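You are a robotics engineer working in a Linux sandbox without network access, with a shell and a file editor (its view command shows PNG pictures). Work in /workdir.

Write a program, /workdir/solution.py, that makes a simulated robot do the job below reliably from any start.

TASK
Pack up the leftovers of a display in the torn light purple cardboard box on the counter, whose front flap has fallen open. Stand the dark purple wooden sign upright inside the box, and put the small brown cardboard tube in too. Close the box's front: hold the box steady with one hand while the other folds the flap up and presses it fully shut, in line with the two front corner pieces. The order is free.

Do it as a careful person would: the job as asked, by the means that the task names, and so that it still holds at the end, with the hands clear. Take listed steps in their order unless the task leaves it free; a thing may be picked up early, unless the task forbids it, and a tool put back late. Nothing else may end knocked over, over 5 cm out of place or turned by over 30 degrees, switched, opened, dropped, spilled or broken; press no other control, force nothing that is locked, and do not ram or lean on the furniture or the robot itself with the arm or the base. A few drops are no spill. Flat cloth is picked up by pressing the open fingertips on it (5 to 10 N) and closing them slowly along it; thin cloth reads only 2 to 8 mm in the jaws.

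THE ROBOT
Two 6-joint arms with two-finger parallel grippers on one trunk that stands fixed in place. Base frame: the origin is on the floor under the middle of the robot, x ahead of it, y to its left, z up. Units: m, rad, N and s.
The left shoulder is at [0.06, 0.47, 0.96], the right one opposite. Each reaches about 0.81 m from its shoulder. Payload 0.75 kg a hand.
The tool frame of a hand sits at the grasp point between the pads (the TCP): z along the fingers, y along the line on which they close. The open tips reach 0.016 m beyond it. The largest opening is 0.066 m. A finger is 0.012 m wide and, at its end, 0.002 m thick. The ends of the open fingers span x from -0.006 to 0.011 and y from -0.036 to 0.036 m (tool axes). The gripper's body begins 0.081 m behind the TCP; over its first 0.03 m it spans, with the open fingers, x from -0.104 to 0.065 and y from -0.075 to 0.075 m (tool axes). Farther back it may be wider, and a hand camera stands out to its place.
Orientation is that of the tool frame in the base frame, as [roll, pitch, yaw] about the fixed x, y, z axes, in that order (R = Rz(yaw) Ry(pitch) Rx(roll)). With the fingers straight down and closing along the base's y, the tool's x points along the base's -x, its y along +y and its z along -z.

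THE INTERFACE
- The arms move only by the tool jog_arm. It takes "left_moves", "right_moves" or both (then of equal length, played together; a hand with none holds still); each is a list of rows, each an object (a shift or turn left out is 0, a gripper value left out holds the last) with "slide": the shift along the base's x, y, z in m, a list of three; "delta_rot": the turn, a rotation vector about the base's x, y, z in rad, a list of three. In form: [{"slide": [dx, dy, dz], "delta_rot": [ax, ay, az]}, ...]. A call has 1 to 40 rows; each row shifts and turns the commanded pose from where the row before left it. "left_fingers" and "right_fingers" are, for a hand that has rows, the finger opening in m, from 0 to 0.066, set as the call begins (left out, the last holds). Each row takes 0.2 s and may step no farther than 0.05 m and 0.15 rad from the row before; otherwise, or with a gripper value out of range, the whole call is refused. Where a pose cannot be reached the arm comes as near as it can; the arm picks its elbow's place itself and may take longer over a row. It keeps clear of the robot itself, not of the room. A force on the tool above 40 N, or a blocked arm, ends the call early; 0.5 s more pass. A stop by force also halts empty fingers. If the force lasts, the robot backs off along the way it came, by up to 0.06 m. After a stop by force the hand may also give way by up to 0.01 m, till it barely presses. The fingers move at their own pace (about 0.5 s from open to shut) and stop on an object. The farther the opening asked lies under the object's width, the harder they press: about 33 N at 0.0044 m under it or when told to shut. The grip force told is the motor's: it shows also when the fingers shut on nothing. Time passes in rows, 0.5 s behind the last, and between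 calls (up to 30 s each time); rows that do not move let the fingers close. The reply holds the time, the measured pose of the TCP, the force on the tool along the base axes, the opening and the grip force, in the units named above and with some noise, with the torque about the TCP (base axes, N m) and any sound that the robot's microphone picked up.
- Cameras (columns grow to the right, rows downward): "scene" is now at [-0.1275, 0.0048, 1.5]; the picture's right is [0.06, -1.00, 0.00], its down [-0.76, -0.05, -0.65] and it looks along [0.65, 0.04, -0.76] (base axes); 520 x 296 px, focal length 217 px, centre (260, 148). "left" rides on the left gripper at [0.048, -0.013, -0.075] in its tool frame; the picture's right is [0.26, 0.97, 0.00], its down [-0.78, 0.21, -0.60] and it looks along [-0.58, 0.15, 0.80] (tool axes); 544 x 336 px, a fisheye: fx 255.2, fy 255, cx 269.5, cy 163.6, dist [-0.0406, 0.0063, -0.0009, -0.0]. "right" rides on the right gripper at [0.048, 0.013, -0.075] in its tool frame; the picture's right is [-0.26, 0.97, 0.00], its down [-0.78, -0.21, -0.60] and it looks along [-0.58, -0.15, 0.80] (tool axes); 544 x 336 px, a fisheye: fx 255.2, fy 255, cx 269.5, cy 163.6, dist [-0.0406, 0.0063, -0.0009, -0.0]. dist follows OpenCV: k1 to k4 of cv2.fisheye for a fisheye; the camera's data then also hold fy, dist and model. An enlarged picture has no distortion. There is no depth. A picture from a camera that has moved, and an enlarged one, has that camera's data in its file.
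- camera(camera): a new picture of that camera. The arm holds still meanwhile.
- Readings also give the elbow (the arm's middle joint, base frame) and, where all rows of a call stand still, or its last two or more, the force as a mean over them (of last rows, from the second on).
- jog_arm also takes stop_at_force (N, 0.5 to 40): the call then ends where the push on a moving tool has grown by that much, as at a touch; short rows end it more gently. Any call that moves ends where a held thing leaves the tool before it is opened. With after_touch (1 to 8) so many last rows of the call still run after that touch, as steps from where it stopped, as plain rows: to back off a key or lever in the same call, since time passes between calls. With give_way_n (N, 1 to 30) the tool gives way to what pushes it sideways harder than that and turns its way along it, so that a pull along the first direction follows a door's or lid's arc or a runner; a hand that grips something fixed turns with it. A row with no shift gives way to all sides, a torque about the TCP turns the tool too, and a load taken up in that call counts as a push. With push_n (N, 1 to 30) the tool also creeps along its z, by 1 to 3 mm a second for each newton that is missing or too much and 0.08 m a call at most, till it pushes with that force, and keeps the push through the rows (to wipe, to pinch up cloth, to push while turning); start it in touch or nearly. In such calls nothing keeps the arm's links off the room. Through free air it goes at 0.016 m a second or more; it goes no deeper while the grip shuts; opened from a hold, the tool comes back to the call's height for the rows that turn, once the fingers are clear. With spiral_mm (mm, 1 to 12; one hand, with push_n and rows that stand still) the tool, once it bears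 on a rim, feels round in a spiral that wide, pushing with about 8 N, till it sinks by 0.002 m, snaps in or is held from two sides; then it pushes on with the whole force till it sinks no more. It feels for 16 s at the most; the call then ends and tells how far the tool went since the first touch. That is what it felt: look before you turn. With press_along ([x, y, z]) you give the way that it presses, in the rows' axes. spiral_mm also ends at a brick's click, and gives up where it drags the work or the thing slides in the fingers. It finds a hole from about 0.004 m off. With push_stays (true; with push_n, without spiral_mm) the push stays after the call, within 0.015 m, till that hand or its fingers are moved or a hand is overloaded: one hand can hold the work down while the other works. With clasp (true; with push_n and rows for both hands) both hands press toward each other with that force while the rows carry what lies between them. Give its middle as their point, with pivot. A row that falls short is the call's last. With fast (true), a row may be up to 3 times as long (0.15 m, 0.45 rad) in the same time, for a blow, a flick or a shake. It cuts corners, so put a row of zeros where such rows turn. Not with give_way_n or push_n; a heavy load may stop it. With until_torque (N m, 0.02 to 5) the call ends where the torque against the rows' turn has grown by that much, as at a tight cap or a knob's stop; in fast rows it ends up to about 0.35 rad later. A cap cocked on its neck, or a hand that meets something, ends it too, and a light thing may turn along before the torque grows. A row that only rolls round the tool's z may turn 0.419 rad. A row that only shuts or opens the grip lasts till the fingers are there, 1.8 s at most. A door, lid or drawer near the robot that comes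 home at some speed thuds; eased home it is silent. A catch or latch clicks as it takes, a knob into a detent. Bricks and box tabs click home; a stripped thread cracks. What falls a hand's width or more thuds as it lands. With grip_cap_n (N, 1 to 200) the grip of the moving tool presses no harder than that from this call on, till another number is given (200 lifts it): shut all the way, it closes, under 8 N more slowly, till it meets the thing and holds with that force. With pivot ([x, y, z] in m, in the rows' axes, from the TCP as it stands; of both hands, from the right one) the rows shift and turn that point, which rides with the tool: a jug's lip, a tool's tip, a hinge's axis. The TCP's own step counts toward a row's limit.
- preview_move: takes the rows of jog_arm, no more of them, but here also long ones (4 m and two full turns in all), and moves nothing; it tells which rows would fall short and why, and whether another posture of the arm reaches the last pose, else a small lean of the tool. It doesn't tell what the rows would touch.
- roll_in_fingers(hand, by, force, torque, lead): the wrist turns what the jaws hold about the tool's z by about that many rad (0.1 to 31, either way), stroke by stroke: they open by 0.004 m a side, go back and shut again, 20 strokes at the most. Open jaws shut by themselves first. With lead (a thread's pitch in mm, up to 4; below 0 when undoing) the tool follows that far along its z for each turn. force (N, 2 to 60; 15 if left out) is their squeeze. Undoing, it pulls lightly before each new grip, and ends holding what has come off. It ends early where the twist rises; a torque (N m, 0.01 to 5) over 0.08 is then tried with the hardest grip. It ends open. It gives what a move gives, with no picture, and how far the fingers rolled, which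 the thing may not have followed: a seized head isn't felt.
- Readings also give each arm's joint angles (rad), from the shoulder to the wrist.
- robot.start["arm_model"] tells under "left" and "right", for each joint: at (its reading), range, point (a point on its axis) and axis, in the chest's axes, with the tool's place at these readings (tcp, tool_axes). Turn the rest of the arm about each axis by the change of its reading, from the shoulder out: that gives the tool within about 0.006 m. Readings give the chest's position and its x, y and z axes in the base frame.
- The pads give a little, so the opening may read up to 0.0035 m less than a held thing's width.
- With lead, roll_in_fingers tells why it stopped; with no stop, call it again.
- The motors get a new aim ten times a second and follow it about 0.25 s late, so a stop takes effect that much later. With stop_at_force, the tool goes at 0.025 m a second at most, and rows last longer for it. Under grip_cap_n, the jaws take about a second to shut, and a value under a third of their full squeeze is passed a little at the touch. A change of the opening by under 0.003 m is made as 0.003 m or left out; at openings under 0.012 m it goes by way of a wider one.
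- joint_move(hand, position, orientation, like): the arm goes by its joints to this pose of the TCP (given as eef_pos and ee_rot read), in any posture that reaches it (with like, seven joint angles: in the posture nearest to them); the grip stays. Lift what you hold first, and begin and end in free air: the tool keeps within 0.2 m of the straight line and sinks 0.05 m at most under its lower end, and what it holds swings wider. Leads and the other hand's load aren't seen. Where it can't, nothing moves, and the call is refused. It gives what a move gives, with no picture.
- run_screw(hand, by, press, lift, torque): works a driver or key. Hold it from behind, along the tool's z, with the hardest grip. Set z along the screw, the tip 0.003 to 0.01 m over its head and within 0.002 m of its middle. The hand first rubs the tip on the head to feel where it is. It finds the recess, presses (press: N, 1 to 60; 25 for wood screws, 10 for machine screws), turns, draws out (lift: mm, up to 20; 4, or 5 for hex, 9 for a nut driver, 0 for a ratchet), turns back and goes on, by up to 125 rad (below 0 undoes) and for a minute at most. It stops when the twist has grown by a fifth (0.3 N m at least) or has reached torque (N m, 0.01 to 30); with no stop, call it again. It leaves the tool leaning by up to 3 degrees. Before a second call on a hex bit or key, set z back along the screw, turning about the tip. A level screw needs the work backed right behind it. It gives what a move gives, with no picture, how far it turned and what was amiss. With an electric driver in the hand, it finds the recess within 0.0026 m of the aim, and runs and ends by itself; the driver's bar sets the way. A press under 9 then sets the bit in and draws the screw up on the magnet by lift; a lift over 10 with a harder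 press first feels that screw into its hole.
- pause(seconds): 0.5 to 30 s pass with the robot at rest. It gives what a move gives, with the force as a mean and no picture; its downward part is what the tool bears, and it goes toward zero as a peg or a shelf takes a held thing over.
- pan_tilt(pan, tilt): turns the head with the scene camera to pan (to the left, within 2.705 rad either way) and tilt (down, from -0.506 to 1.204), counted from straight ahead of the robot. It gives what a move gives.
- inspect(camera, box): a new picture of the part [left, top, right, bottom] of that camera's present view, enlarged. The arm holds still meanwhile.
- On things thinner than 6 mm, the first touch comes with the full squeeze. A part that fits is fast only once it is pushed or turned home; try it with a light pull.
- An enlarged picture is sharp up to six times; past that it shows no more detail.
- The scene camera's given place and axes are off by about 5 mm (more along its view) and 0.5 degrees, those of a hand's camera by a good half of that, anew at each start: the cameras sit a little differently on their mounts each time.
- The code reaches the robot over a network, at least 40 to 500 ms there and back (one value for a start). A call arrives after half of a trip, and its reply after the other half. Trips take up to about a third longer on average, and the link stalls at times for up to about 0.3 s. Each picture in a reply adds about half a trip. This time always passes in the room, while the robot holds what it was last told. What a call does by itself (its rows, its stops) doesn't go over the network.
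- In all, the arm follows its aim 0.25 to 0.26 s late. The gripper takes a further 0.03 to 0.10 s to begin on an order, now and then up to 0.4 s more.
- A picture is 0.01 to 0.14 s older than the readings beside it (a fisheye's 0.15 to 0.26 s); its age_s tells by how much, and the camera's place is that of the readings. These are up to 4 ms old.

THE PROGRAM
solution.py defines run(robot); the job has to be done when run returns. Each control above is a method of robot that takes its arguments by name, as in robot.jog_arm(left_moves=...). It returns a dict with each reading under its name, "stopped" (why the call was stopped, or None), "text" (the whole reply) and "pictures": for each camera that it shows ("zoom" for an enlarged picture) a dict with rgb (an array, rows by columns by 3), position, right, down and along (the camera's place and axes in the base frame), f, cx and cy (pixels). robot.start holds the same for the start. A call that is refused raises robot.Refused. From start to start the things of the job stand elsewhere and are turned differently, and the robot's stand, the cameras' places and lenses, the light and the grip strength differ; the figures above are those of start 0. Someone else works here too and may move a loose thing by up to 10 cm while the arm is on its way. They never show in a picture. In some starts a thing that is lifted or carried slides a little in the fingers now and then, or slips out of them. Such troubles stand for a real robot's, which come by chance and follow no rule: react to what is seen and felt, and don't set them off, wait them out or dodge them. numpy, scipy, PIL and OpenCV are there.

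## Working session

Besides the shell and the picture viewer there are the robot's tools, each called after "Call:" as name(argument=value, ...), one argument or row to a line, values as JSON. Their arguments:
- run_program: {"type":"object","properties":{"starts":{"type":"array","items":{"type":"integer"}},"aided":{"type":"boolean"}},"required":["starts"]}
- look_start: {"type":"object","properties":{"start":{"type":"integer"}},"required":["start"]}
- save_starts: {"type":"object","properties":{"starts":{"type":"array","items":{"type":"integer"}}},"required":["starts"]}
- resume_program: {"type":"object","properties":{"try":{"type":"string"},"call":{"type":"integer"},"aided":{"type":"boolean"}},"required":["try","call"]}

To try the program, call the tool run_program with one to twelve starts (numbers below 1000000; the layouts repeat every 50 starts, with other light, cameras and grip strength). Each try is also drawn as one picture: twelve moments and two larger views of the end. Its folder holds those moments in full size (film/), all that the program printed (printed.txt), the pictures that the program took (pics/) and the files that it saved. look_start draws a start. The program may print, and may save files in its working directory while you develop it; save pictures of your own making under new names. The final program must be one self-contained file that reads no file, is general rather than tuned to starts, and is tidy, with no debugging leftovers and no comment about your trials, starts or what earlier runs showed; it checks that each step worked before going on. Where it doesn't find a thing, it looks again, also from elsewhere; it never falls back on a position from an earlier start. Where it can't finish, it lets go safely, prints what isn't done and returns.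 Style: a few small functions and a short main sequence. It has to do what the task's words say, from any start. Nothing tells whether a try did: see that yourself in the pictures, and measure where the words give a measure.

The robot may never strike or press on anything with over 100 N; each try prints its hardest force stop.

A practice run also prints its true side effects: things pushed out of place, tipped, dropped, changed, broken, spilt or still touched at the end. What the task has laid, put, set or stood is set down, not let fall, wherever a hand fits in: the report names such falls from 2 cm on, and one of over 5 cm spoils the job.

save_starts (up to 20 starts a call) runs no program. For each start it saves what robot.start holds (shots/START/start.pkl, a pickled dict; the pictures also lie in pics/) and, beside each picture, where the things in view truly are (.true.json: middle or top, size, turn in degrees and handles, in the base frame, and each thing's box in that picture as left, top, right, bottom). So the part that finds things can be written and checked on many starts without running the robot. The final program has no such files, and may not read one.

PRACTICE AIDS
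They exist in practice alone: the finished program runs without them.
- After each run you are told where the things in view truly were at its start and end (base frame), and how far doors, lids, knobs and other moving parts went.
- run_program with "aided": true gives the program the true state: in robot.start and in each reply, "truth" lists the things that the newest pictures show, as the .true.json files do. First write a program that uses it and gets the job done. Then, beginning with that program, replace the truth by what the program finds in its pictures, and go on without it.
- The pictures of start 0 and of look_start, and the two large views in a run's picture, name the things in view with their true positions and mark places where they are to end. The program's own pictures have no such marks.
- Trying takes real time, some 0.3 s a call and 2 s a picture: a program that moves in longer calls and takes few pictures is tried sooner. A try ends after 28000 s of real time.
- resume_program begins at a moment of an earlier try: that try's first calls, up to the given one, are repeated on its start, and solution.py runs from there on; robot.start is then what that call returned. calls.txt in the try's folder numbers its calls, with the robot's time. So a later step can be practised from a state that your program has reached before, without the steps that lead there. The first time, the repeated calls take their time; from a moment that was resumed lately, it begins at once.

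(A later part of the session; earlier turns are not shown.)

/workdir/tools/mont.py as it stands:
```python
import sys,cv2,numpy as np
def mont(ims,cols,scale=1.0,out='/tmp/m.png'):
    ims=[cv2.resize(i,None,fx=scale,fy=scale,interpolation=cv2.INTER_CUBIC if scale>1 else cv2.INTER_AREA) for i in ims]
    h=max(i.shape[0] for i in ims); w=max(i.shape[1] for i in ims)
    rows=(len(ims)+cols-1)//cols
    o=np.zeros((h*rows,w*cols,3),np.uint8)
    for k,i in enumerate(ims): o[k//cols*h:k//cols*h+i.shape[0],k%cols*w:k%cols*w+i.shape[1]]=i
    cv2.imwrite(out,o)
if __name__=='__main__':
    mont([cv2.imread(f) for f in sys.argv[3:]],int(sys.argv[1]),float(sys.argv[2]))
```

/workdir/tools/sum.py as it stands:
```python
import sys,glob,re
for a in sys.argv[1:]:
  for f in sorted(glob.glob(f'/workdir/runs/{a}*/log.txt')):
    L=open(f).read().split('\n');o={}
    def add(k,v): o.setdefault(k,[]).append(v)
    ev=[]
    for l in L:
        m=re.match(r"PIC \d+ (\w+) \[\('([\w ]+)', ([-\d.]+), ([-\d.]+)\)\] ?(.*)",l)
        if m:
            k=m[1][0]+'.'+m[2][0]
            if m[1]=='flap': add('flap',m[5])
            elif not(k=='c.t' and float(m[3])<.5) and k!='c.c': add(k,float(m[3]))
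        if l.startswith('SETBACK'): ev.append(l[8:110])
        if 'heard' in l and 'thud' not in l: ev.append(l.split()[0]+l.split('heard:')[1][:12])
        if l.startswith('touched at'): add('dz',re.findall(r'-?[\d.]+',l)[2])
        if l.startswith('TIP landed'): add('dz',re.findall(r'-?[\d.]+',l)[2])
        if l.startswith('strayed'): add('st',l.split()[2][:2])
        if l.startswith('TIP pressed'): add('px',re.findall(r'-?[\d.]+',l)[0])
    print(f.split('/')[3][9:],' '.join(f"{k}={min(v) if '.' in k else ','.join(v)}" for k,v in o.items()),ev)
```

Call:
run_program(
  starts=[9,14,15,16,19,20,21,22,23,24,27,30],
)

```text
start 9: the program ran to its end; ended at 234 s after 163 calls; force stops 0; side effects: none; picture: runs/021_start9/film.png
truly, at the start (base frame, m): desk sign middle [0.296, 0.234, 0.93], turned 83.0 degrees; torn display box top [0.419, -0.068, 0.864], turned -98.0 degrees; spent label core middle [0.293, -0.372, 0.887], turned 111.0 degrees; torn display box middle [0.417, -0.068, 0.945], turned -98.0 degrees; torn box flap middle [0.313, -0.061, 0.869], turned to 0.3 degrees (shut 88.0, open 0.0); price checker switch middle [0.506, 0.437, 0.899], turned to 12.0 degrees (shut -12.0, open 12.0); void key middle [0.506, 0.36, 0.898], slid to -0.0 (shut 0.0, open 0.003); clear key middle [0.506, 0.3, 0.898], slid to -0.0 (shut 0.0, open 0.003); mint swirl lid middle [0.55, 0.565, 0.883], turned -90.0 degrees; cash box key middle [0.522, -0.38, 0.946], turned to 0.0 degrees (shut 0.0, open 90.0); mint lip balm tester middle [0.55, 0.565, 0.866], turned -90.0 degrees; lemon swirl lid middle [0.55, 0.64, 0.883], turned -90.0 degrees; lemon lip balm tester middle [0.55, 0.64, 0.866], turned -90.0 degrees; cash box lid middle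 [0.587, -0.38, 0.95], turned to -0.0 degrees (shut 0.0, open 105.0)
truly, at the end (base frame, m): desk sign middle [0.423, -0.055, 0.934], turned 97.0 degrees; torn display box top [0.422, -0.07, 0.864], turned -98.0 degrees; spent label core middle [0.45, -0.131, 0.892], turned 138.0 degrees; torn display box middle [0.42, -0.07, 0.945], turned -98.0 degrees; torn box flap middle [0.351, -0.067, 0.893], turned to 88.0 degrees (shut 88.0, open 0.0); void key middle [0.506, 0.36, 0.898], slid to -0.0 (shut 0.0, open 0.003); clear key middle [0.506, 0.3, 0.898], slid to -0.0 (shut 0.0, open 0.003); price checker switch middle [0.506, 0.437, 0.899], turned to 12.0 degrees (shut -12.0, open 12.0); cash box lid middle [0.587, -0.38, 0.95], turned to -0.0 degrees (shut 0.0, open 105.0); cash box middle [0.59, -0.38, 0.897], turned -90.0 degrees; mint swirl lid middle [0.55, 0.565, 0.883], turned -90.0 degrees; mint lip balm tester middle [0.55, 0.565, 0.866], turned -90.0 degrees
truly, parts that move: torn box flap turns from 88 (shut) to 0 (open) degrees: 0.3 at the start, 0.2 to 88 on the way, 88 at the end; price checker switch turns from -12 (shut) to 12 (open) degrees: 12 at the start, 12 to 12 on the way, 12 at the end; void key slides from 0 (shut) to 3 (open) mm: -0 at the start, -0 to -0 on the way, -0 at the end; clear key slides from 0 (shut) to 3 (open) mm: -0 at the start, -0 to -0 on the way, -0 at the end; cash box key turns from 0 (shut) to 90 (open) degrees: 0 at the start, 0 to 0 on the way, 0 at the end; cash box lid turns from 0 (shut) to 105 (open) degrees: -0 at the start, -0 to -0 on the way, -0 at the end; top supply chest drawer slides from 0 (shut) to 615 (open) mm: 0 at the start, 0 to 0 on the way, 0 at the end; second supply chest drawer slides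 from 0 (shut) to 615 (open) mm: 0 at the start, 0 to 0 on the way, 0 at the end

start 14: the program ran to its end; ended at 223 s after 171 calls; force stops 0; side effects: none; picture: runs/021_start14/film.png
truly, at the start (base frame, m): desk sign middle [0.31, 0.252, 0.93], turned 109.0 degrees; torn display box top [0.481, -0.05, 0.864], turned -90.0 degrees; spent label core middle [0.374, -0.211, 0.887], turned -43.0 degrees; torn display box middle [0.479, -0.05, 0.945], turned -90.0 degrees; torn box flap middle [0.375, -0.058, 0.869], turned to 0.3 degrees (shut 88.0, open 0.0); cash box key middle [0.572, -0.38, 0.946], turned to 0.0 degrees (shut 0.0, open 90.0); price checker switch middle [0.556, 0.438, 0.899], turned to 12.0 degrees (shut -12.0, open 12.0); void key middle [0.556, 0.36, 0.898], slid to -0.0 (shut 0.0, open 0.003); cash box lid middle [0.637, -0.38, 0.95], turned to -0.0 degrees (shut 0.0, open 105.0); mint swirl lid middle [0.6, 0.565, 0.883], turned -90.0 degrees; lemon swirl lid middle [0.6, 0.64, 0.883], turned -90.0 degrees; cash box middle [0.64, -0.38, 0.897], turned -90.0 degrees
truly, at the end (base frame, m): desk sign middle [0.482, -0.014, 0.934], turned 98.0 degrees; torn display box top [0.488, -0.047, 0.864], turned -90.0 degrees; spent label core middle [0.52, -0.088, 0.892], turned -64.0 degrees; torn display box middle [0.486, -0.047, 0.945], turned -90.0 degrees; torn box flap middle [0.418, -0.053, 0.893], turned to 88.0 degrees (shut 88.0, open 0.0); void key middle [0.556, 0.36, 0.898], slid to -0.0 (shut 0.0, open 0.003); clear key middle [0.556, 0.3, 0.898], slid to -0.0 (shut 0.0, open 0.003); price checker switch middle [0.556, 0.438, 0.899], turned to 12.0 degrees (shut -12.0, open 12.0); cash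 box lid middle [0.637, -0.38, 0.95], turned to -0.0 degrees (shut 0.0, open 105.0); cash box middle [0.64, -0.38, 0.897], turned -90.0 degrees
truly, parts that move: torn box flap turns from 88 (shut) to 0 (open) degrees: 0.3 at the start, 0.2 to 88 on the way, 88 at the end; cash box key turns from 0 (shut) to 90 (open) degrees: 0 at the start, 0 to 0 on the way, 0 at the end; price checker switch turns from -12 (shut) to 12 (open) degrees: 12 at the start, 12 to 12 on the way, 12 at the end; void key slides from 0 (shut) to 3 (open) mm: -0 at the start, -0 to -0 on the way, -0 at the end; cash box lid turns from 0 (shut) to 105 (open) degrees: -0 at the start, -0 to -0 on the way, -0 at the end; clear key slides from 0 (shut) to 3 (open) mm: -0 at the start, -0 to -0 on the way, -0 at the end; top supply chest drawer slides from 0 (shut) to 615 (open) mm: 0 at the start, 0 to 0 on the way, 0 at the end; print key slides from 0 (shut) to 3 (open) mm: -0 at the start, -0 to -0 on the way, -0 at the end

start 15: the program ran to its end; ended at 255 s after 173 calls; force stops 0; side effects: none; picture: runs/021_start15/film.png
truly, at the start (base frame, m): desk sign middle [0.306, 0.208, 0.93], turned 41.0 degrees; torn display box top [0.421, -0.032, 0.864], turned -86.0 degrees; spent label core middle [0.422, -0.324, 0.887], turned -59.0 degrees; torn display box middle [0.419, -0.032, 0.945], turned -86.0 degrees; torn box flap middle [0.315, -0.047, 0.869], turned to 0.3 degrees (shut 88.0, open 0.0); cash box key middle [0.522, -0.38, 0.946], turned to 0.0 degrees (shut 0.0, open 90.0); price checker switch middle [0.506, 0.438, 0.899], turned to 12.0 degrees (shut -12.0, open 12.0); void key middle [0.506, 0.36, 0.898], slid to -0.0 (shut 0.0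, open 0.003); cash box lid middle [0.587, -0.38, 0.95], turned to -0.0 degrees (shut 0.0, open 105.0); clear key middle [0.506, 0.3, 0.898], slid to -0.0 (shut 0.0, open 0.003); mint swirl lid middle [0.55, 0.565, 0.883], turned -90.0 degrees; mint lip balm tester middle [0.55, 0.565, 0.866], turned -90.0 degrees; cash box middle [0.59, -0.38, 0.897], turned -90.0 degrees; lemon swirl lid middle [0.55, 0.64, 0.883], turned -90.0 degrees; lemon lip balm tester middle [0.55, 0.64, 0.866], turned -90.0 degrees
truly, at the end (base frame, m): desk sign middle [0.425, 0.032, 0.934], turned -86.0 degrees; torn display box top [0.431, -0.029, 0.864], turned -90.0 degrees; spent label core middle [0.467, -0.091, 0.892], turned -14.0 degrees; torn display box middle [0.429, -0.028, 0.945], turned -90.0 degrees; torn box flap middle [0.36, -0.035, 0.894], turned to 88.0 degrees (shut 88.0, open 0.0); void key middle [0.506, 0.36, 0.898], slid to -0.0 (shut 0.0, open 0.003); clear key middle [0.506, 0.3, 0.898], slid to -0.0 (shut 0.0, open 0.003); price checker switch middle [0.506, 0.438, 0.899], turned to 12.0 degrees (shut -12.0, open 12.0); cash box lid middle [0.587, -0.38, 0.95], turned to -0.0 degrees (shut 0.0, open 105.0); cash box middle [0.59, -0.38, 0.897], turned -90.0 degrees; mint swirl lid middle [0.55, 0.565, 0.883], turned -90.0 degrees; mint lip balm tester middle [0.55, 0.565, 0.866], turned -90.0 degrees
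truly, parts that move: torn box flap turns from 88 (shut) to 0 (open) degrees: 0.3 at the start, -0 to 88 on the way, 88 at the end; cash box key turns from 0 (shut) to 90 (open) degrees: 0 at the start, 0 to 0 on the way, 0 at the end; price checker switch turns from -12 (shut) to 12 (open) degrees: 12 at the start, 12 to 12 on the way, 12 at the end; void key slides from 0 (shut) to 3 (open) mm: -0 at the start, -0 to -0 on the way, -0 at the end; cash box lid turns from 0 (shut) to 105 (open) degrees: -0 at the start, -0 to -0 on the way, -0 at the end; clear key slides from 0 (shut) to 3 (open) mm: -0 at the start, -0 to -0 on the way, -0 at the end; top supply chest drawer slides from 0 (shut) to 615 (open) mm: 0 at the start, 0 to 0 on the way, 0 at the end; second supply chest drawer slides from 0 (shut) to 615 (open) mm: 0 at the start, 0 to 0 on the way, 0 at the end

start 16: the program ran to its end; ended at 378 s after 228 calls; force stops 1, the hardest at 40 N; side effects: none; picture: runs/021_start16/film.png
truly, at the start (base frame, m): desk sign middle [0.358, 0.249, 0.93], turned -132.0 degrees; torn display box top [0.481, -0.05, 0.864], turned -90.0 degrees; spent label core middle [0.421, -0.373, 0.887], turned 6.0 degrees; torn display box middle [0.479, -0.05, 0.945], turned -90.0 degrees; torn box flap middle [0.375, -0.058, 0.869], turned to 0.3 degrees (shut 88.0, open 0.0); cash box key middle [0.572, -0.38, 0.946], turned to 0.0 degrees (shut 0.0, open 90.0); price checker switch middle [0.556, 0.438, 0.899], turned to 12.0 degrees (shut -12.0, open 12.0); void key middle [0.556, 0.36, 0.898], slid to -0.0 (shut 0.0, open 0.003); clear key middle [0.556, 0.3, 0.898], slid to -0.0 (shut 0.0, open 0.003); cash box lid middle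 [0.637, -0.38, 0.95], turned to -0.0 degrees (shut 0.0, open 105.0); mint swirl lid middle [0.6, 0.565, 0.883], turned -90.0 degrees; mint lip balm tester middle [0.6, 0.565, 0.866], turned -90.0 degrees; lemon swirl lid middle [0.6, 0.64, 0.883], turned -90.0 degrees; cash box middle [0.64, -0.38, 0.897], turned -90.0 degrees; lemon lip balm tester middle [0.6, 0.64, 0.866], turned -90.0 degrees
truly, at the end (base frame, m): desk sign middle [0.474, -0.038, 0.934], turned -85.0 degrees; torn display box top [0.495, -0.055, 0.864], turned -91.0 degrees; spent label core middle [0.535, -0.097, 0.892], turned 54.0 degrees; torn display box middle [0.493, -0.055, 0.945], turned -91.0 degrees; torn box flap middle [0.425, -0.06, 0.893], turned to 88.0 degrees (shut 88.0, open 0.0); void key middle [0.556, 0.36, 0.898], slid to -0.0 (shut 0.0, open 0.003); price checker switch middle [0.556, 0.438, 0.899], turned to 12.0 degrees (shut -12.0, open 12.0); cash box lid middle [0.637, -0.38, 0.95], turned to -0.0 degrees (shut 0.0, open 105.0); cash box middle [0.64, -0.38, 0.897], turned -90.0 degrees
truly, parts that move: torn box flap turns from 88 (shut) to 0 (open) degrees: 0.3 at the start, 0.2 to 88 on the way, 88 at the end; cash box key turns from 0 (shut) to 90 (open) degrees: 0 at the start, 0 to 0 on the way, 0 at the end; price checker switch turns from -12 (shut) to 12 (open) degrees: 12 at the start, 12 to 12 on the way, 12 at the end; void key slides from 0 (shut) to 3 (open) mm: -0 at the start, -0 to -0 on the way, -0 at the end; clear key slides from 0 (shut) to 3 (open) mm: -0 at the start, -0 to -0 on the way, -0 at the end; cash box lid turns from 0 (shut) to 105 (open) degrees: -0 at the start, -0 to -0 on the way, -0 at the end; top supply chest drawer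 slides from 0 (shut) to 615 (open) mm: 0 at the start, 0 to 0 on the way, 0 at the end; second supply chest drawer slides from 0 (shut) to 615 (open) mm: 0 at the start, 0 to 0 on the way, 0 at the end
Setback: the left arm was stopped: stopped in row 2 (left hand): the force on the tool passed its limit at 40 N (the readings are from after the stop); the commanded pose is now the measured one

start 19: the program ran to its end; ended at 234 s after 162 calls; force stops 0; side effects: none; picture: runs/021_start19/film.png
truly, at the start (base frame, m): desk sign middle [0.321, 0.183, 0.93], turned -53.0 degrees; torn display box top [0.431, -0.1, 0.864], turned -90.0 degrees; spent label core middle [0.286, -0.27, 0.887], turned -31.0 degrees; torn display box middle [0.429, -0.1, 0.945], turned -90.0 degrees; torn box flap middle [0.325, -0.108, 0.869], turned to 0.3 degrees (shut 88.0, open 0.0); cash box key middle [0.522, -0.43, 0.946], turned to 0.0 degrees (shut 0.0, open 90.0); price checker switch middle [0.506, 0.388, 0.899], turned to 12.0 degrees (shut -12.0, open 12.0); cash box lid middle [0.587, -0.43, 0.95], turned to -0.0 degrees (shut 0.0, open 105.0); void key middle [0.506, 0.31, 0.898], slid to -0.0 (shut 0.0, open 0.003); mint swirl lid middle [0.55, 0.515, 0.883], turned -90.0 degrees; mint lip balm tester middle [0.55, 0.515, 0.866], turned -90.0 degrees; lemon swirl lid middle [0.55, 0.59, 0.883], turned -90.0 degrees; clear key middle [0.506, 0.25, 0.898], slid to -0.0 (shut 0.0, open 0.003); cash box middle [0.59, -0.43, 0.897], turned -90.0 degrees; lemon lip balm tester middle [0.55, 0.59, 0.866], turned -90.0 degrees; mint lip balm middle [0.55, 0.705, 0.877], turned -85.0 degrees
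truly, at the end (base frame, m): desk sign middle [0.452, -0.071, 0.934], turned -89.0 degrees; torn display box top [0.44, -0.102, 0.864], turned -93.0 degrees; spent label core middle [0.472, -0.166, 0.892], turned -30.0 degrees; torn display box middle [0.438, -0.102, 0.945], turned -93.0 degrees; torn box flap middle [0.369, -0.105, 0.893], turned to 88.0 degrees (shut 88.0, open 0.0); price checker switch middle [0.506, 0.388, 0.899], turned to 12.0 degrees (shut -12.0, open 12.0); void key middle [0.506, 0.31, 0.898], slid to -0.0 (shut 0.0, open 0.003); clear key middle [0.506, 0.25, 0.898], slid to -0.0 (shut 0.0, open 0.003); cash box lid middle [0.587, -0.43, 0.95], turned to -0.0 degrees (shut 0.0, open 105.0); cash box middle [0.59, -0.43, 0.897], turned -90.0 degrees; mint swirl lid middle [0.55, 0.515, 0.883], turned -90.0 degrees; mint lip balm tester middle [0.55, 0.515, 0.866], turned -90.0 degrees; lemon swirl lid middle [0.55, 0.59, 0.883], turned -90.0 degrees
truly, parts that move: torn box flap turns from 88 (shut) to 0 (open) degrees: 0.3 at the start, 0 to 88 on the way, 88 at the end; cash box key turns from 0 (shut) to 90 (open) degrees: 0 at the start, 0 to 0 on the way, 0 at the end; price checker switch turns from -12 (shut) to 12 (open) degrees: 12 at the start, 12 to 12 on the way, 12 at the end; cash box lid turns from 0 (shut) to 105 (open) degrees: -0 at the start, -0 to -0 on the way, -0 at the end; void key slides from 0 (shut) to 3 (open) mm: -0 at the start, -0 to -0 on the way, -0 at the end; clear key slides from 0 (shut) to 3 (open) mm: -0 at the start, -0 to -0 on the way, -0 at the end; top supply chest drawer slides from 0 (shut) to 615 (open) mm: 0 at the start, 0 to 0 on the way, 0 at the end; second supply chest drawer slides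 from 0 (shut) to 615 (open) mm: 0 at the start, 0 to 0 on the way, 0 at the end

start 20: the program ran to its end; ended at 218 s after 162 calls; force stops 0; side effects: none; picture: runs/021_start20/film.png
truly, at the start (base frame, m): desk sign middle [0.35, 0.293, 0.93], turned 9.0 degrees; torn display box top [0.431, 0.0, 0.864], turned -90.0 degrees; spent label core middle [0.352, -0.159, 0.887], turned 146.0 degrees; torn display box middle [0.429, 0.0, 0.945], turned -90.0 degrees; torn box flap middle [0.325, -0.008, 0.869], turned to 0.3 degrees (shut 88.0, open 0.0); price checker switch middle [0.506, 0.488, 0.899], turned to 12.0 degrees (shut -12.0, open 12.0); void key middle [0.506, 0.41, 0.898], slid to -0.0 (shut 0.0, open 0.003); clear key middle [0.506, 0.35, 0.898], slid to -0.0 (shut 0.0, open 0.003); cash box lid middle [0.587, -0.33, 0.95], turned to -0.0 degrees (shut 0.0, open 105.0); mint swirl lid middle [0.55, 0.615, 0.883], turned -90.0 degrees; mint lip balm tester middle [0.55, 0.615, 0.866], turned -90.0 degrees; cash box middle [0.59, -0.33, 0.897], turned -90.0 degrees; lemon swirl lid middle [0.55, 0.69, 0.883], turned -90.0 degrees; lemon lip balm tester middle [0.55, 0.69, 0.866], turned -90.0 degrees
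truly, at the end (base frame, m): desk sign middle [0.455, 0.039, 0.934], turned -76.0 degrees; torn display box top [0.435, 0.002, 0.864], turned -89.0 degrees; spent label core middle [0.477, -0.029, 0.892], turned 54.0 degrees; torn display box middle [0.434, 0.002, 0.945], turned -89.0 degrees; torn box flap middle [0.366, -0.006, 0.894], turned to 88.0 degrees (shut 88.0, open 0.0); clear key middle [0.506, 0.35, 0.898], slid to -0.0 (shut 0.0, open 0.003); void key middle [0.506, 0.41, 0.898], slid to -0.0 (shut 0.0, open 0.003); price checker switch middle [0.506, 0.488, 0.899], turned to 12.0 degrees (shut -12.0, open 12.0); cash box lid middle [0.587, -0.33, 0.95], turned to -0.0 degrees (shut 0.0, open 105.0); cash box middle [0.59, -0.33, 0.897], turned -90.0 degrees; mint swirl lid middle [0.55, 0.615, 0.883], turned -90.0 degrees
truly, parts that move: torn box flap turns from 88 (shut) to 0 (open) degrees: 0.3 at the start, 0.1 to 88 on the way, 88 at the end; price checker switch turns from -12 (shut) to 12 (open) degrees: 12 at the start, 12 to 12 on the way, 12 at the end; void key slides from 0 (shut) to 3 (open) mm: -0 at the start, -0 to -0 on the way, -0 at the end; clear key slides from 0 (shut) to 3 (open) mm: -0 at the start, -0 to -0 on the way, -0 at the end; cash box lid turns from 0 (shut) to 105 (open) degrees: -0 at the start, -0 to -0 on the way, -0 at the end; cash box key turns from 0 (shut) to 90 (open) degrees: 0 at the start, 0 to 0 on the way, 0 at the end; top supply chest drawer slides from 0 (shut) to 615 (open) mm: 0 at the start, 0 to 0 on the way, 0 at the end; second supply chest drawer slides from 0 (shut) to 615 (open) mm: 0 at the start, 0 to 0 on the way, 0 at the end

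start 21: the program ran to its end; ended at 301 s after 198 calls; force stops 0; side effects: none; picture: runs/021_start21/film.png
truly, at the start (base frame, m): desk sign middle [0.306, 0.236, 0.93], turned 74.0 degrees; torn display box top [0.481, -0.05, 0.864], turned -90.0 degrees; spent label core middle [0.309, -0.163, 0.887], turned -157.0 degrees; torn display box middle [0.479, -0.05, 0.945], turned -90.0 degrees; torn box flap middle [0.375, -0.058, 0.869], turned to 0.3 degrees (shut 88.0, open 0.0); cash box key middle [0.572, -0.38, 0.946], turned to 0.0 degrees (shut 0.0, open 90.0); price checker switch middle [0.556, 0.438, 0.899], turned to 12.0 degrees (shut -12.0, open 12.0); void key middle [0.556, 0.36, 0.898], slid to -0.0 (shut 0.0, open 0.003); clear key middle [0.556, 0.3, 0.898], slid to -0.0 (shut 0.0, open 0.003); cash box lid middle [0.637, -0.38, 0.95], turned to -0.0 degrees (shut 0.0, open 105.0); mint swirl lid middle [0.6, 0.565, 0.883], turned -90.0 degrees; mint lip balm tester middle [0.6, 0.565, 0.866], turned -90.0 degrees; lemon swirl lid middle [0.6, 0.64, 0.883], turned -90.0 degrees; cash box middle [0.64, -0.38, 0.897], turned -90.0 degrees
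truly, at the end (base frame, m): desk sign middle [0.496, -0.079, 0.934], turned 110.0 degrees; torn display box top [0.488, -0.047, 0.864], turned -90.0 degrees; torn display box middle [0.486, -0.047, 0.945], turned -90.0 degrees; torn box flap middle [0.417, -0.053, 0.893], turned to 88.0 degrees (shut 88.0, open 0.0); void key middle [0.556, 0.36, 0.898], slid to -0.0 (shut 0.0, open 0.003); clear key middle [0.556, 0.3, 0.898], slid to -0.0 (shut 0.0, open 0.003); price checker switch middle [0.556, 0.438, 0.899], turned to 12.0 degrees (shut -12.0, open 12.0); cash box lid middle [0.637, -0.38, 0.95], turned to -0.0 degrees (shut 0.0, open 105.0); cash box middle [0.64, -0.38, 0.897], turned -90.0 degrees
truly, parts that move: torn box flap turns from 88 (shut) to 0 (open) degrees: 0.3 at the start, 0.2 to 88 on the way, 88 at the end; cash box key turns from 0 (shut) to 90 (open) degrees: 0 at the start, 0 to 0 on the way, 0 at the end; price checker switch turns from -12 (shut) to 12 (open) degrees: 12 at the start, 12 to 12 on the way, 12 at the end; void key slides from 0 (shut) to 3 (open) mm: -0 at the start, -0 to -0 on the way, -0 at the end; clear key slides from 0 (shut) to 3 (open) mm: -0 at the start, -0 to -0 on the way, -0 at the end; cash box lid turns from 0 (shut) to 105 (open) degrees: -0 at the start, -0 to -0 on the way, -0 at the end; top supply chest drawer slides from 0 (shut) to 615 (open) mm: 0 at the start, 0 to 0 on the way, 0 at the end; print key slides from 0 (shut) to 3 (open) mm: -0 at the start, -0 to -0 on the way, -0 at the end
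Setback: the flap did not come up

start 22: the program ran to its end; ended at 241 s after 169 calls; force stops 0; side effects: none; picture: runs/021_start22/film.png
truly, at the start (base frame, m): desk sign middle [0.363, 0.199, 0.93], turned -28.0 degrees; torn display box top [0.418, -0.043, 0.864], turned -83.0 degrees; spent label core middle [0.235, -0.163, 0.887], turned 96.0 degrees; torn display box middle [0.416, -0.043, 0.945], turned -83.0 degrees; torn box flap middle [0.314, -0.064, 0.869], turned to 0.3 degrees (shut 88.0, open 0.0); cash box key middle [0.522, -0.38, 0.946], turned to 0.0 degrees (shut 0.0, open 90.0); price checker switch middle [0.506, 0.438, 0.899], turned to 12.0 degrees (shut -12.0, open 12.0); void key middle [0.506, 0.36, 0.898], slid to -0.0 (shut 0.0, open 0.003); cash box lid middle [0.587, -0.38, 0.95], turned to -0.0 degrees (shut 0.0, open 105.0); clear key middle [0.506, 0.3, 0.898], slid to -0.0 (shut 0.0, open 0.003); mint swirl lid middle [0.55, 0.565, 0.883], turned -90.0 degrees; mint lip balm tester middle [0.55, 0.565, 0.866], turned -90.0 degrees; cash box middle [0.59, -0.38, 0.897], turned -90.0 degrees; lemon swirl lid middle [0.55, 0.64, 0.883], turned -90.0 degrees; lemon lip balm tester middle [0.55, 0.64, 0.866], turned -90.0 degrees
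truly, at the end (base frame, m): desk sign middle [0.455, 0.005, 0.934], turned -80.0 degrees; torn display box top [0.43, -0.041, 0.864], turned -85.0 degrees; spent label core middle [0.472, -0.08, 0.892], turned 116.0 degrees; torn display box middle [0.428, -0.04, 0.945], turned -85.0 degrees; torn box flap middle [0.36, -0.053, 0.894], turned to 88.0 degrees (shut 88.0, open 0.0); void key middle [0.506, 0.36, 0.898], slid to -0.0 (shut 0.0, open 0.003); clear key middle [0.506, 0.3, 0.898], slid to -0.0 (shut 0.0, open 0.003); price checker switch middle [0.506, 0.438, 0.899], turned to 12.0 degrees (shut -12.0, open 12.0); cash box lid middle [0.587, -0.38, 0.95], turned to -0.0 degrees (shut 0.0, open 105.0); cash box middle [0.59, -0.38, 0.897], turned -90.0 degrees; mint swirl lid middle [0.55, 0.565, 0.883], turned -90.0 degrees; mint lip balm tester middle [0.55, 0.565, 0.866], turned -90.0 degrees
truly, parts that move: torn box flap turns from 88 (shut) to 0 (open) degrees: 0.3 at the start, 0.1 to 88 on the way, 88 at the end; cash box key turns from 0 (shut) to 90 (open) degrees: 0 at the start, 0 to 0 on the way, 0 at the end; price checker switch turns from -12 (shut) to 12 (open) degrees: 12 at the start, 12 to 12 on the way, 12 at the end; void key slides from 0 (shut) to 3 (open) mm: -0 at the start, -0 to -0 on the way, -0 at the end; cash box lid turns from 0 (shut) to 105 (open) degrees: -0 at the start, -0 to -0 on the way, -0 at the end; clear key slides from 0 (shut) to 3 (open) mm: -0 at the start, -0 to -0 on the way, -0 at the end; top supply chest drawer slides from 0 (shut) to 615 (open) mm: 0 at the start, 0 to 0 on the way, 0 at the end; print key slides from 0 (shut) to 3 (open) mm: -0 at the start, -0 to -0 on the way, -0 at the end

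start 23: the program ran to its end; ended at 242 s after 167 calls; force stops 0; side effects: none; picture: runs/021_start23/film.png
truly, at the start (base frame, m): desk sign middle [0.367, 0.249, 0.93], turned -129.0 degrees; torn display box top [0.431, -0.05, 0.864], turned -90.0 degrees; spent label core middle [0.301, -0.272, 0.887], turned -76.0 degrees; torn display box middle [0.429, -0.05, 0.945], turned -90.0 degrees; torn box flap middle [0.325, -0.058, 0.869], turned to 0.3 degrees (shut 88.0, open 0.0); price checker switch middle [0.506, 0.438, 0.899], turned to 12.0 degrees (shut -12.0, open 12.0); void key middle [0.506, 0.36, 0.898], slid to -0.0 (shut 0.0, open 0.003); cash box lid middle [0.587, -0.38, 0.95], turned to -0.0 degrees (shut 0.0, open 105.0); clear key middle [0.506, 0.3, 0.898], slid to -0.0 (shut 0.0, open 0.003); mint swirl lid middle [0.55, 0.565, 0.883], turned -90.0 degrees; mint lip balm tester middle [0.55, 0.565, 0.866], turned -90.0 degrees; cash box middle [0.59, -0.38, 0.897], turned -90.0 degrees; lemon swirl lid middle [0.55, 0.64, 0.883], turned -90.0 degrees; lemon lip balm tester middle [0.55, 0.64, 0.866], turned -90.0 degrees
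truly, at the end (base frame, m): desk sign middle [0.453, -0.01, 0.934], turned -89.0 degrees; torn display box top [0.441, -0.051, 0.864], turned -91.0 degrees; spent label core middle [0.476, -0.104, 0.892], turned -78.0 degrees; torn display box middle [0.439, -0.051, 0.945], turned -91.0 degrees; torn box flap middle [0.371, -0.056, 0.893], turned to 88.0 degrees (shut 88.0, open 0.0); void key middle [0.506, 0.36, 0.898], slid to -0.0 (shut 0.0, open 0.003); clear key middle [0.506, 0.3, 0.898], slid to -0.0 (shut 0.0, open 0.003); price checker switch middle [0.506, 0.438, 0.899], turned to 12.0 degrees (shut -12.0, open 12.0); cash box lid middle [0.587, -0.38, 0.95], turned to -0.0 degrees (shut 0.0, open 105.0); cash box middle [0.59, -0.38, 0.897], turned -90.0 degrees; mint swirl lid middle [0.55, 0.565, 0.883], turned -90.0 degrees; mint lip balm tester middle [0.55, 0.565, 0.866], turned -90.0 degrees
truly, parts that move: torn box flap turns from 88 (shut) to 0 (open) degrees: 0.3 at the start, 0.1 to 88 on the way, 88 at the end; price checker switch turns from -12 (shut) to 12 (open) degrees: 12 at the start, 12 to 12 on the way, 12 at the end; void key slides from 0 (shut) to 3 (open) mm: -0 at the start, -0 to -0 on the way, -0 at the end; cash box lid turns from 0 (shut) to 105 (open) degrees: -0 at the start, -0 to -0 on the way, -0 at the end; clear key slides from 0 (shut) to 3 (open) mm: -0 at the start, -0 to -0 on the way, -0 at the end; cash box key turns from 0 (shut) to 90 (open) degrees: 0 at the start, 0 to 0 on the way, 0 at the end; top supply chest drawer slides from 0 (shut) to 615 (open) mm: 0 at the start, 0 to 0 on the way, 0 at the end; second supply chest drawer slides from 0 (shut) to 615 (open) mm: 0 at the start, 0 to 0 on the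 way, 0 at the end

start 24: the program ran to its end; ended at 285 s after 167 calls; force stops 0; side effects: none; picture: runs/021_start24/film.png
truly, at the start (base frame, m): desk sign middle [0.291, 0.247, 0.93], turned 104.0 degrees; torn display box top [0.423, -0.048, 0.864], turned -92.0 degrees; spent label core middle [0.408, -0.304, 0.887], turned 123.0 degrees; torn display box middle [0.421, -0.048, 0.945], turned -92.0 degrees; torn box flap middle [0.317, -0.053, 0.869], turned to 0.3 degrees (shut 88.0, open 0.0); cash box key middle [0.522, -0.38, 0.946], turned to 0.0 degrees (shut 0.0, open 90.0); price checker switch middle [0.506, 0.438, 0.899], turned to 12.0 degrees (shut -12.0, open 12.0); void key middle [0.506, 0.36, 0.898], slid to -0.0 (shut 0.0, open 0.003); cash box lid middle [0.587, -0.38, 0.95], turned to -0.0 degrees (shut 0.0, open 105.0); mint swirl lid middle [0.55, 0.565, 0.883], turned -90.0 degrees; mint lip balm tester middle [0.55, 0.565, 0.866], turned -90.0 degrees; cash box middle [0.59, -0.38, 0.897], turned -90.0 degrees; lemon swirl lid middle [0.55, 0.64, 0.883], turned -90.0 degrees; lemon lip balm tester middle [0.55, 0.64, 0.866], turned -90.0 degrees
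truly, at the end (base frame, m): desk sign middle [0.437, -0.01, 0.934], turned 105.0 degrees; torn display box top [0.43, -0.051, 0.864], turned -92.0 degrees; spent label core middle [0.466, -0.102, 0.892], turned 130.0 degrees; torn display box middle [0.429, -0.05, 0.945], turned -92.0 degrees; torn box flap middle [0.36, -0.054, 0.894], turned to 88.0 degrees (shut 88.0, open 0.0); void key middle [0.506, 0.36, 0.898], slid to -0.0 (shut 0.0, open 0.003); clear key middle [0.506, 0.3, 0.898], slid to -0.0 (shut 0.0, open 0.003); price checker switch middle [0.506, 0.438, 0.899], turned to 12.0 degrees (shut -12.0, open 12.0); cash box lid middle [0.587, -0.38, 0.95], turned to -0.0 degrees (shut 0.0, open 105.0); cash box middle [0.59, -0.38, 0.897], turned -90.0 degrees; mint swirl lid middle [0.55, 0.565, 0.883], turned -90.0 degrees; mint lip balm tester middle [0.55, 0.565, 0.866], turned -90.0 degrees
truly, parts that move: torn box flap turns from 88 (shut) to 0 (open) degrees: 0.3 at the start, 0.1 to 88 on the way, 88 at the end; cash box key turns from 0 (shut) to 90 (open) degrees: 0 at the start, 0 to 0 on the way, 0 at the end; price checker switch turns from -12 (shut) to 12 (open) degrees: 12 at the start, 12 to 12 on the way, 12 at the end; void key slides from 0 (shut) to 3 (open) mm: -0 at the start, -0 to -0 on the way, -0 at the end; cash box lid turns from 0 (shut) to 105 (open) degrees: -0 at the start, -0 to -0 on the way, -0 at the end; clear key slides from 0 (shut) to 3 (open) mm: -0 at the start, -0 to -0 on the way, -0 at the end; top supply chest drawer slides from 0 (shut) to 615 (open) mm: 0 at the start, 0 to 0 on the way, 0 at the end; second supply chest drawer slides from 0 (shut) to 615 (open) mm: 0 at the start, 0 to 0 on the way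, 0 at the end

start 27: the program ran to its end; ended at 310 s after 164 calls; force stops 0; side effects: none; picture: runs/021_start27/film.png
truly, at the start (base frame, m): desk sign middle [0.289, 0.236, 0.93], turned 163.0 degrees; torn display box top [0.43, -0.034, 0.864], turned -100.0 degrees; spent label core middle [0.278, -0.208, 0.887], turned -177.0 degrees; torn display box middle [0.428, -0.034, 0.945], turned -100.0 degrees; torn box flap middle [0.324, -0.025, 0.869], turned to 0.3 degrees (shut 88.0, open 0.0); cash box key middle [0.522, -0.38, 0.946], turned to 0.0 degrees (shut 0.0, open 90.0); price checker switch middle [0.506, 0.438, 0.899], turned to 12.0 degrees (shut -12.0, open 12.0); void key middle [0.506, 0.36, 0.898], slid to -0.0 (shut 0.0, open 0.003); cash box lid middle [0.587, -0.38, 0.95], turned to -0.0 degrees (shut 0.0, open 105.0); clear key middle [0.506, 0.3, 0.898], slid to -0.0 (shut 0.0, open 0.003); mint swirl lid middle [0.55, 0.565, 0.883], turned -90.0 degrees; mint lip balm tester middle [0.55, 0.565, 0.866], turned -90.0 degrees; cash box middle [0.59, -0.38, 0.897], turned -90.0 degrees; lemon swirl lid middle [0.55, 0.64, 0.883], turned -90.0 degrees; lemon lip balm tester middle [0.55, 0.64, 0.866], turned -90.0 degrees
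truly, at the end (base frame, m): desk sign middle [0.432, 0.007, 0.934], turned 86.0 degrees; torn display box top [0.437, -0.031, 0.864], turned -101.0 degrees; spent label core middle [0.465, -0.076, 0.892], turned 172.0 degrees; torn display box middle [0.435, -0.031, 0.945], turned -101.0 degrees; torn box flap middle [0.367, -0.025, 0.893], turned to 88.0 degrees (shut 88.0, open 0.0); void key middle [0.506, 0.36, 0.898], slid to -0.0 (shut 0.0, open 0.003); clear key middle [0.506, 0.3, 0.898], slid to -0.0 (shut 0.0, open 0.003); price checker switch middle [0.506, 0.438, 0.899], turned to 12.0 degrees (shut -12.0, open 12.0); cash box lid middle [0.587, -0.38, 0.95], turned to -0.0 degrees (shut 0.0, open 105.0); cash box middle [0.59, -0.38, 0.897], turned -90.0 degrees; mint swirl lid middle [0.55, 0.565, 0.883], turned -90.0 degrees; mint lip balm tester middle [0.55, 0.565, 0.866], turned -90.0 degrees
truly, parts that move: torn box flap turns from 88 (shut) to 0 (open) degrees: 0.3 at the start, -0 to 88 on the way, 88 at the end; cash box key turns from 0 (shut) to 90 (open) degrees: 0 at the start, 0 to 0 on the way, 0 at the end; price checker switch turns from -12 (shut) to 12 (open) degrees: 12 at the start, 12 to 12 on the way, 12 at the end; void key slides from 0 (shut) to 3 (open) mm: -0 at the start, -0 to -0 on the way, -0 at the end; cash box lid turns from 0 (shut) to 105 (open) degrees: -0 at the start, -0 to -0 on the way, -0 at the end; clear key slides from 0 (shut) to 3 (open) mm: -0 at the start, -0 to -0 on the way, -0 at the end; top supply chest drawer slides from 0 (shut) to 615 (open) mm: 0 at the start, 0 to 0 on the way, 0 at the end; second supply chest drawer slides from 0 (shut) to 615 (open) mm: 0 at the start, 0 to 0 on the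 way, 0 at the end

start 30: the program ran to its end; ended at 237 s after 166 calls; force stops 0; side effects: none; picture: runs/021_start30/film.png
truly, at the start (base frame, m): desk sign middle [0.292, 0.229, 0.93], turned 136.0 degrees; torn display box top [0.431, -0.05, 0.864], turned -90.0 degrees; spent label core middle [0.343, -0.32, 0.887], turned 67.0 degrees; torn display box middle [0.429, -0.05, 0.945], turned -90.0 degrees; torn box flap middle [0.325, -0.058, 0.869], turned to 0.3 degrees (shut 88.0, open 0.0); price checker switch middle [0.506, 0.437, 0.899], turned to 12.0 degrees (shut -12.0, open 12.0); void key middle [0.506, 0.36, 0.898], slid to -0.0 (shut 0.0, open 0.003); clear key middle [0.506, 0.3, 0.898], slid to -0.0 (shut 0.0, open 0.003); mint swirl lid middle [0.55, 0.565, 0.883], turned -90.0 degrees; cash box key middle [0.522, -0.38, 0.946], turned to 0.0 degrees (shut 0.0, open 90.0); mint lip balm tester middle [0.55, 0.565, 0.866], turned -90.0 degrees; lemon swirl lid middle [0.55, 0.64, 0.883], turned -90.0 degrees; lemon lip balm tester middle [0.55, 0.64, 0.866], turned -90.0 degrees; cash box lid middle [0.587, -0.38, 0.95], turned to -0.0 degrees (shut 0.0, open 105.0)
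truly, at the end (base frame, m): desk sign middle [0.432, -0.01, 0.934], turned 93.0 degrees; torn display box top [0.437, -0.05, 0.864], turned -91.0 degrees; spent label core middle [0.476, -0.103, 0.892], turned 98.0 degrees; torn display box middle [0.435, -0.05, 0.945], turned -91.0 degrees; torn box flap middle [0.367, -0.056, 0.893], turned to 88.0 degrees (shut 88.0, open 0.0); void key middle [0.506, 0.36, 0.898], slid to -0.0 (shut 0.0, open 0.003); clear key middle [0.506, 0.3, 0.898], slid to -0.0 (shut 0.0, open 0.003); price checker switch middle [0.506, 0.437, 0.899], turned to 12.0 degrees (shut -12.0, open 12.0); cash box lid middle [0.587, -0.38, 0.95], turned to -0.0 degrees (shut 0.0, open 105.0); cash box middle [0.59, -0.38, 0.897], turned -90.0 degrees; mint swirl lid middle [0.55, 0.565, 0.883], turned -90.0 degrees; mint lip balm tester middle [0.55, 0.565, 0.866], turned -90.0 degrees
truly, parts that move: torn box flap turns from 88 (shut) to 0 (open) degrees: 0.3 at the start, 0.1 to 88 on the way, 88 at the end; price checker switch turns from -12 (shut) to 12 (open) degrees: 12 at the start, 12 to 12 on the way, 12 at the end; void key slides from 0 (shut) to 3 (open) mm: -0 at the start, -0 to -0 on the way, -0 at the end; clear key slides from 0 (shut) to 3 (open) mm: -0 at the start, -0 to -0 on the way, -0 at the end; cash box key turns from 0 (shut) to 90 (open) degrees: 0 at the start, 0 to 0 on the way, 0 at the end; cash box lid turns from 0 (shut) to 105 (open) degrees: -0 at the start, -0 to -0 on the way, -0 at the end; top supply chest drawer slides from 0 (shut) to 615 (open) mm: 0 at the start, 0 to 0 on the way, 0 at the end; second supply chest drawer slides from 0 (shut) to 615 (open) mm: 0 at the start, 0 to 0 on the way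, 0 at the end
```

```bash
cd /workdir && python3 tools/sum.py 021 | sed 's/0\.\([0-9][0-9]\)/.\1/g' | cut -c1-175; a=$(grep -n "SETBACK" runs/021_start16/log.txt | head -1 | cut -d: -f1); sed -n "$((a-11)),$((a+1))p" runs/021_start16/log.txt | tr -s ' ' | cut -c1-110; echo; a=$(grep -n "SETBACK" runs/021_start21/log.txt | head -1 | cut -d: -f1); sed -n "$((a-27)),$((a))p" runs/021_start21/log.txt | grep -v miss| tr -s ' ' | cut -c1-90
```

```text
14 c.b=.53 s.b=.44 flap=3,3,3,31,88 c.s=.55 c.t=.89 s.t=.91 st=No,0,0,0,0,0,0 dz=4.5,12.4,2.8 s.s=.49 h.s=.71 px=3.4 []
15 c.b=.48 s.b=.41 flap=3,3,3,49,89 c.s=.55 c.t=0.8 s.t=.91 st=0,0,0,2,0,0,0 dz=2.6,4.2,1.8 s.s=.51 h.s=.67 px=0.4 []
16 c.b=.47 s.b=.43 flap=3,3,3,6,58,88 c.s=.44 c.t=.83 s.t=.94 st=4,0,0,1,0,1,0,0,1,0 dz=5.2,14.3,-0.9 s.s=.41 h.s=.51 px=2.5 ['the left arm was stopped: stopped in row 2 (left
19 c.b=.43 s.b=.46 flap=2,3,3,32,88 c.s=.47 c.t=0.7 s.t=.95 st=2,0,1,0,0,1,0 dz=-0.5,-2.3,-0.5 s.s=.54 h.s=.51 px=2.4 []
20 c.b=0.5 s.b=.36 flap=3,3,3,49,89 c.s=.53 c.t=.91 s.t=.81 st=0,0,0,1,0,0,0 dz=5.7,-0.1,2.1 s.s=.45 h.s=.49 px=1.3 []
21 c.b=.49 s.b=.37 flap=2,2,2,0,43,48,88 c.s=.56 c.t=.85 s.t=.92 st=No,0,0,0,0,0,0,0 dz=-0.8,0.6,-0.5 s.s=.69 h.s=.75 px=-0.4 ['the flap did not come up']
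22 c.b=.36 s.b=0.4 flap=3,3,2,49,88 c.s=.44 c.t=.86 s.t=.95 st=No,0,0,0,0,0,0 dz=8.2,2.5,0.7 s.s=.47 h.s=.48 px=9.7 []
23 c.b=.44 s.b=.48 flap=3,3,3,48,88 c.s=0.5 c.t=0.9 s.t=.84 st=No,0,0,0,0,0,0 dz=-1.7,-5.5,2.6 s.s=.44 h.s=.39 px=0.6 []
24 c.b=.52 s.b=.36 flap=3,4,3,49,89 c.s=.59 c.t=.55 s.t=0.9 st=No,0,0,0,0,1,0 dz=-0.2,2.3,-0.5 s.s=.59 h.s=.73 px=2. []
27 c.b=.37 s.b=.41 flap=3,3,3,47,87 c.s=.47 c.t=.85 s.t=.92 st=No,0,0,1,0,0,0 dz=2.5,0.1,-1.1 s.s=.43 h.s=.75 px=4.1 []
30 c.b=.39 s.b=.37 flap=3,3,3,49,88 c.s=.43 c.t=.85 s.t=.84 st=0,0,0,0,0,1,0 dz=-0.9,3.9,-1.5 s.s=.55 h.s=.69 px=-2.5 []
9 c.b=.45 s.b=.43 flap=3,3,3,48,87 c.s=.48 c.t=.76 s.t=.89 st=2,0,0,1,0,1,0 dz=-1.6,-0.5,-1. s.s=.38 h.s=0.7 px=-7.9 []
 miss [ 1.3 1.5 -28.5 46.3 -43.1 -7.6]
 161.8 l 2 at [332. 274.8 163. ] F [3.3, 0.9, 5.9] w 0.0081 32.8 stops so far: 1, the hardest at 40 N
 miss [-2.3 -1.4 -3.7 2.6 8.1 1.5]
 163.1 l 2 at [352.8 274.3 147.9] F [-15.5, 1.1, -3.2] w 0.0081 33.3 stops so far: 1, the hardest at 40 N
 miss [ 3.9 0.3 3.9 -2.2 -12.7 3.7]
 164.9 l 5 at [355.3 273.9 143.7] F [3.9, -1.3, 5.6] w 0.0081 33.3 stops so far: 1, the hardest at 40 N
 166.7 l 5 at [355.3 273.9 135.9] F [2.9, -0.4, 5.5] w 0.0081 33.6 stops so far: 1, the hardest at 40 N
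 168.5 l 5 at [355.4 273.9 128.3] F [3.0, -0.2, 5.0] w 0.0081 33.0 stops so far: 1, the hardest at 40 N
 170.4 l 5 at [355.4 273.9 120.3] F [4.4, 0.0, 4.7] w 0.0081 33.3 stops so far: 1, the hardest at 40 N
 172.3 l 5 at [355.2 273.5 119.3] F [4.2, -0.7, 8.8] w 0.0081 33.2 stops so far: 1, the hardest at 40 N
 174.1 l 5 at [355.2 273.5 119.3] F [3.6, -0.3, 8.6] w 0.0081 33.3 stops so far: 1, the hardest at 40 N
SETBACK the left arm was stopped: stopped in row 2 (left hand): the force on the tool passed its limit at 40 N
 176.7 l 7 at [355.3 274. 117.9] F [1.3, 0.6, 5.1] w 0.033 0.1 stops so far: 1, the hardest at 40 N

 194.5 l 2 at [337.2 -63.1 11.6] F [-10.4, 17.7, 5.0] w 0.0 25.9
TIP slid [-62.8 -1.3 0.1] {}
 195.8 l 3 at [341.8 -60.5 12.2] F [-4.4, 19.3, -0.1] w 0.0 25.3
 197.1 l 3 at [345.3 -60.7 16.4] F [-5.4, 16.1, -1.6] w 0.0 26.0
 198.4 l 3 at [348.3 -60.3 20.7] F [-6.7, 15.1, -3.0] w 0.0 25.8
 199.7 l 3 at [352.4 -61.1 28. ] F [-7.9, 14.2, -2.6] w 0.0 26.4
 201.0 l 3 at [354.3 -61.5 32.4] F [-6.9, 7.8, -5.3] w 0.0 25.7
 202.3 l 3 at [364.5 -61.4 42.3] F [-2.9, 7.3, -5.6] w 0.0 25.7
TIP risen [-35.6 0.1 31.2] {}
 203.4 l 2 at [351.3 -60.7 50.2] F [9.4, -24.9, -4.1] w 0.0 25.7
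 204.5 l 2 at [343.8 -61.5 51.8] F [7.9, -26.1, -2.1] w 0.0 26.0
 205.8 l 3 at [333.5 -65.2 72.1] F [4.5, -24.4, -3.5] w 0.0 26.1
 206.9 l 2 at [340. -66.4 70.9] F [-0.9, -4.3, 4.9] w 0.0659 0.1
 208.1 l 2 at [342.1 -62.8 40.8] F [-5.1, 18.6, 1.4] w 0.0659 0.0
 209.1 l 2 at [342.5 -64.8 42.5] F [-5.0, 18.3, 1.8] w 0.0659 0.0
 210.2 l 2 at [342.4 -64.9 42.4] F [-2.8, 16.3, -0.6] w 0.0659 0.0
 211.3 l 2 at [343. -65.1 43.3] F [0.9, -8.3, -0.3] w 0.0659 0.0
TIP down [-73.4 0. 6.7] {}
PIC 37 flap [('flap', 0.25, 0.27)] 0
SETBACK the flap did not come up
```

```bash
cd /workdir && a=$(grep -n "passed its limit" runs/021_start16/log.txt | head -1 | cut -d: -f1); sed -n "$((a-10)),$((a+2))p" runs/021_start16/log.txt | tr -s ' ' | cut -c1-100; grep "held\|touched at" runs/021_start16/log.txt runs/021_start14/log.txt | tr -s ' ' | cut -c14-120; grep -B0 "confirm..('tube'" runs/021_start24/log.txt | cut -c1-90; python3 tools/mont.py 4 0.6 runs/021_start21/dbg_037_flap.png $(ls runs/021_start16/dbg_*held.png | head -2) $(ls runs/021_start14/dbg_*held.png | tail -1)
```

```text
PLAN sign left 1.25 [99 8 14 1] [36 22 26] [ 77 -29] 58
 140.5 l 3 at [323.8 -36.7 196.1] F [1.3, -2.3, 3.7] w 0.0081 32.7
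 142.9 l 8 at [470.9 -56.6 188.4] F [-20.4, 18.6, -5.6] w 0.0081 33.4
 miss [ 2.5 1.1 0.1 6.3 -10.6 0.3]
PIC 29 held [('sign', 0.56, 0.86)] [ 4.4 -2.9 3.6 1.3 -1.3 -1.6]
 145.0 l 2 at [474.8 -57.9 188.9] F [4.9, -5.6, 10.4] w 0.0081 32.9
 146.6 l 4 at [472.8 -59.4 184.3] F [10.0, -10.3, 22.4] w 0.0081 33.2
 miss [ 2.7 5. -41.6 66.6 36.8 3.9]
 147.9 l 2 at [472. -60. 181.4] F [-5.0, 3.6, 28.7] w 0.0084 33.1
 miss [ 3.5 5.6 -38.7 55.2 38.7 -3.2]
 149.3 l 2 at [473.9 -60. 173.8] F [15.9, -15.2, 5.0] w 0.0081 32.7 stops so far: 1, the hardest at 
 150.3 l 1 at [471.9 -55.3 177.1] F [-12.5, 11.1, -4.9] w 0.0081 32.8 stops so far: 1, the hardest a
 miss [ 3.6 0.9 -2.4 -0.8 3.1 -3.7]
t16/log.txt:touched at [ 3.2 -1. 5.2 -0.7 -16.7 -6.6]
t16/log.txt:PIC 28 held [('sign', 0.51, 0.67)] [-0.9 -4.3 0.6 -0.2 2.7 -5.1]
t16/log.txt:PIC 29 held [('sign', 0.56, 0.86)] [ 4.4 -2.9 3.6 1.3 -1.3 -1.6]
t16/log.txt:PIC 40 held [('sign', 0.66, 0.57)] [-1.3 -4. 15.3 -1.5 -2. -0.6]
t16/log.txt:PIC 41 held [('sign', 0.56, 0.87)] [ 2.6 -1.2 1.6 -0.1 1.3 -0.7]
t16/log.txt:touched at [-3.3 -1.8 14.3 21.4 32.1 -3.2]
t14/log.txt:touched at [ 2.5 -0.3 4.5 -2.1 -14.3 2. ]
t14/log.txt:PIC 28 held [('sign', 0.71, 0.51)] [-0.5 4. -1.5 -0.2 0.1 4. ]
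t14/log.txt:PIC 29 held [('sign', 0.76, 0.56)] [-0.2 -2.7 0.6 1.2 -0.1 0.6]
t14/log.txt:touched at [ 1.1 0.4 12.4 13.2 8.9 5.8]
PIC 9 confirm [('tube', 0.09, 0.06)] [446.8 -26.7 891. ] 0
--
PIC 10 confirm [('tube', 0.93, 0.15)] [ 403.8 -302.5  887. ] 93
--
PIC 12 confirm [('tube', 0.55, 0.06)] [ 404.  -302.5  887. ] 92
--
PIC 21 confirm [('tube', 1.04, 0.06)] [456.1 -96.9 891. ] 1
```

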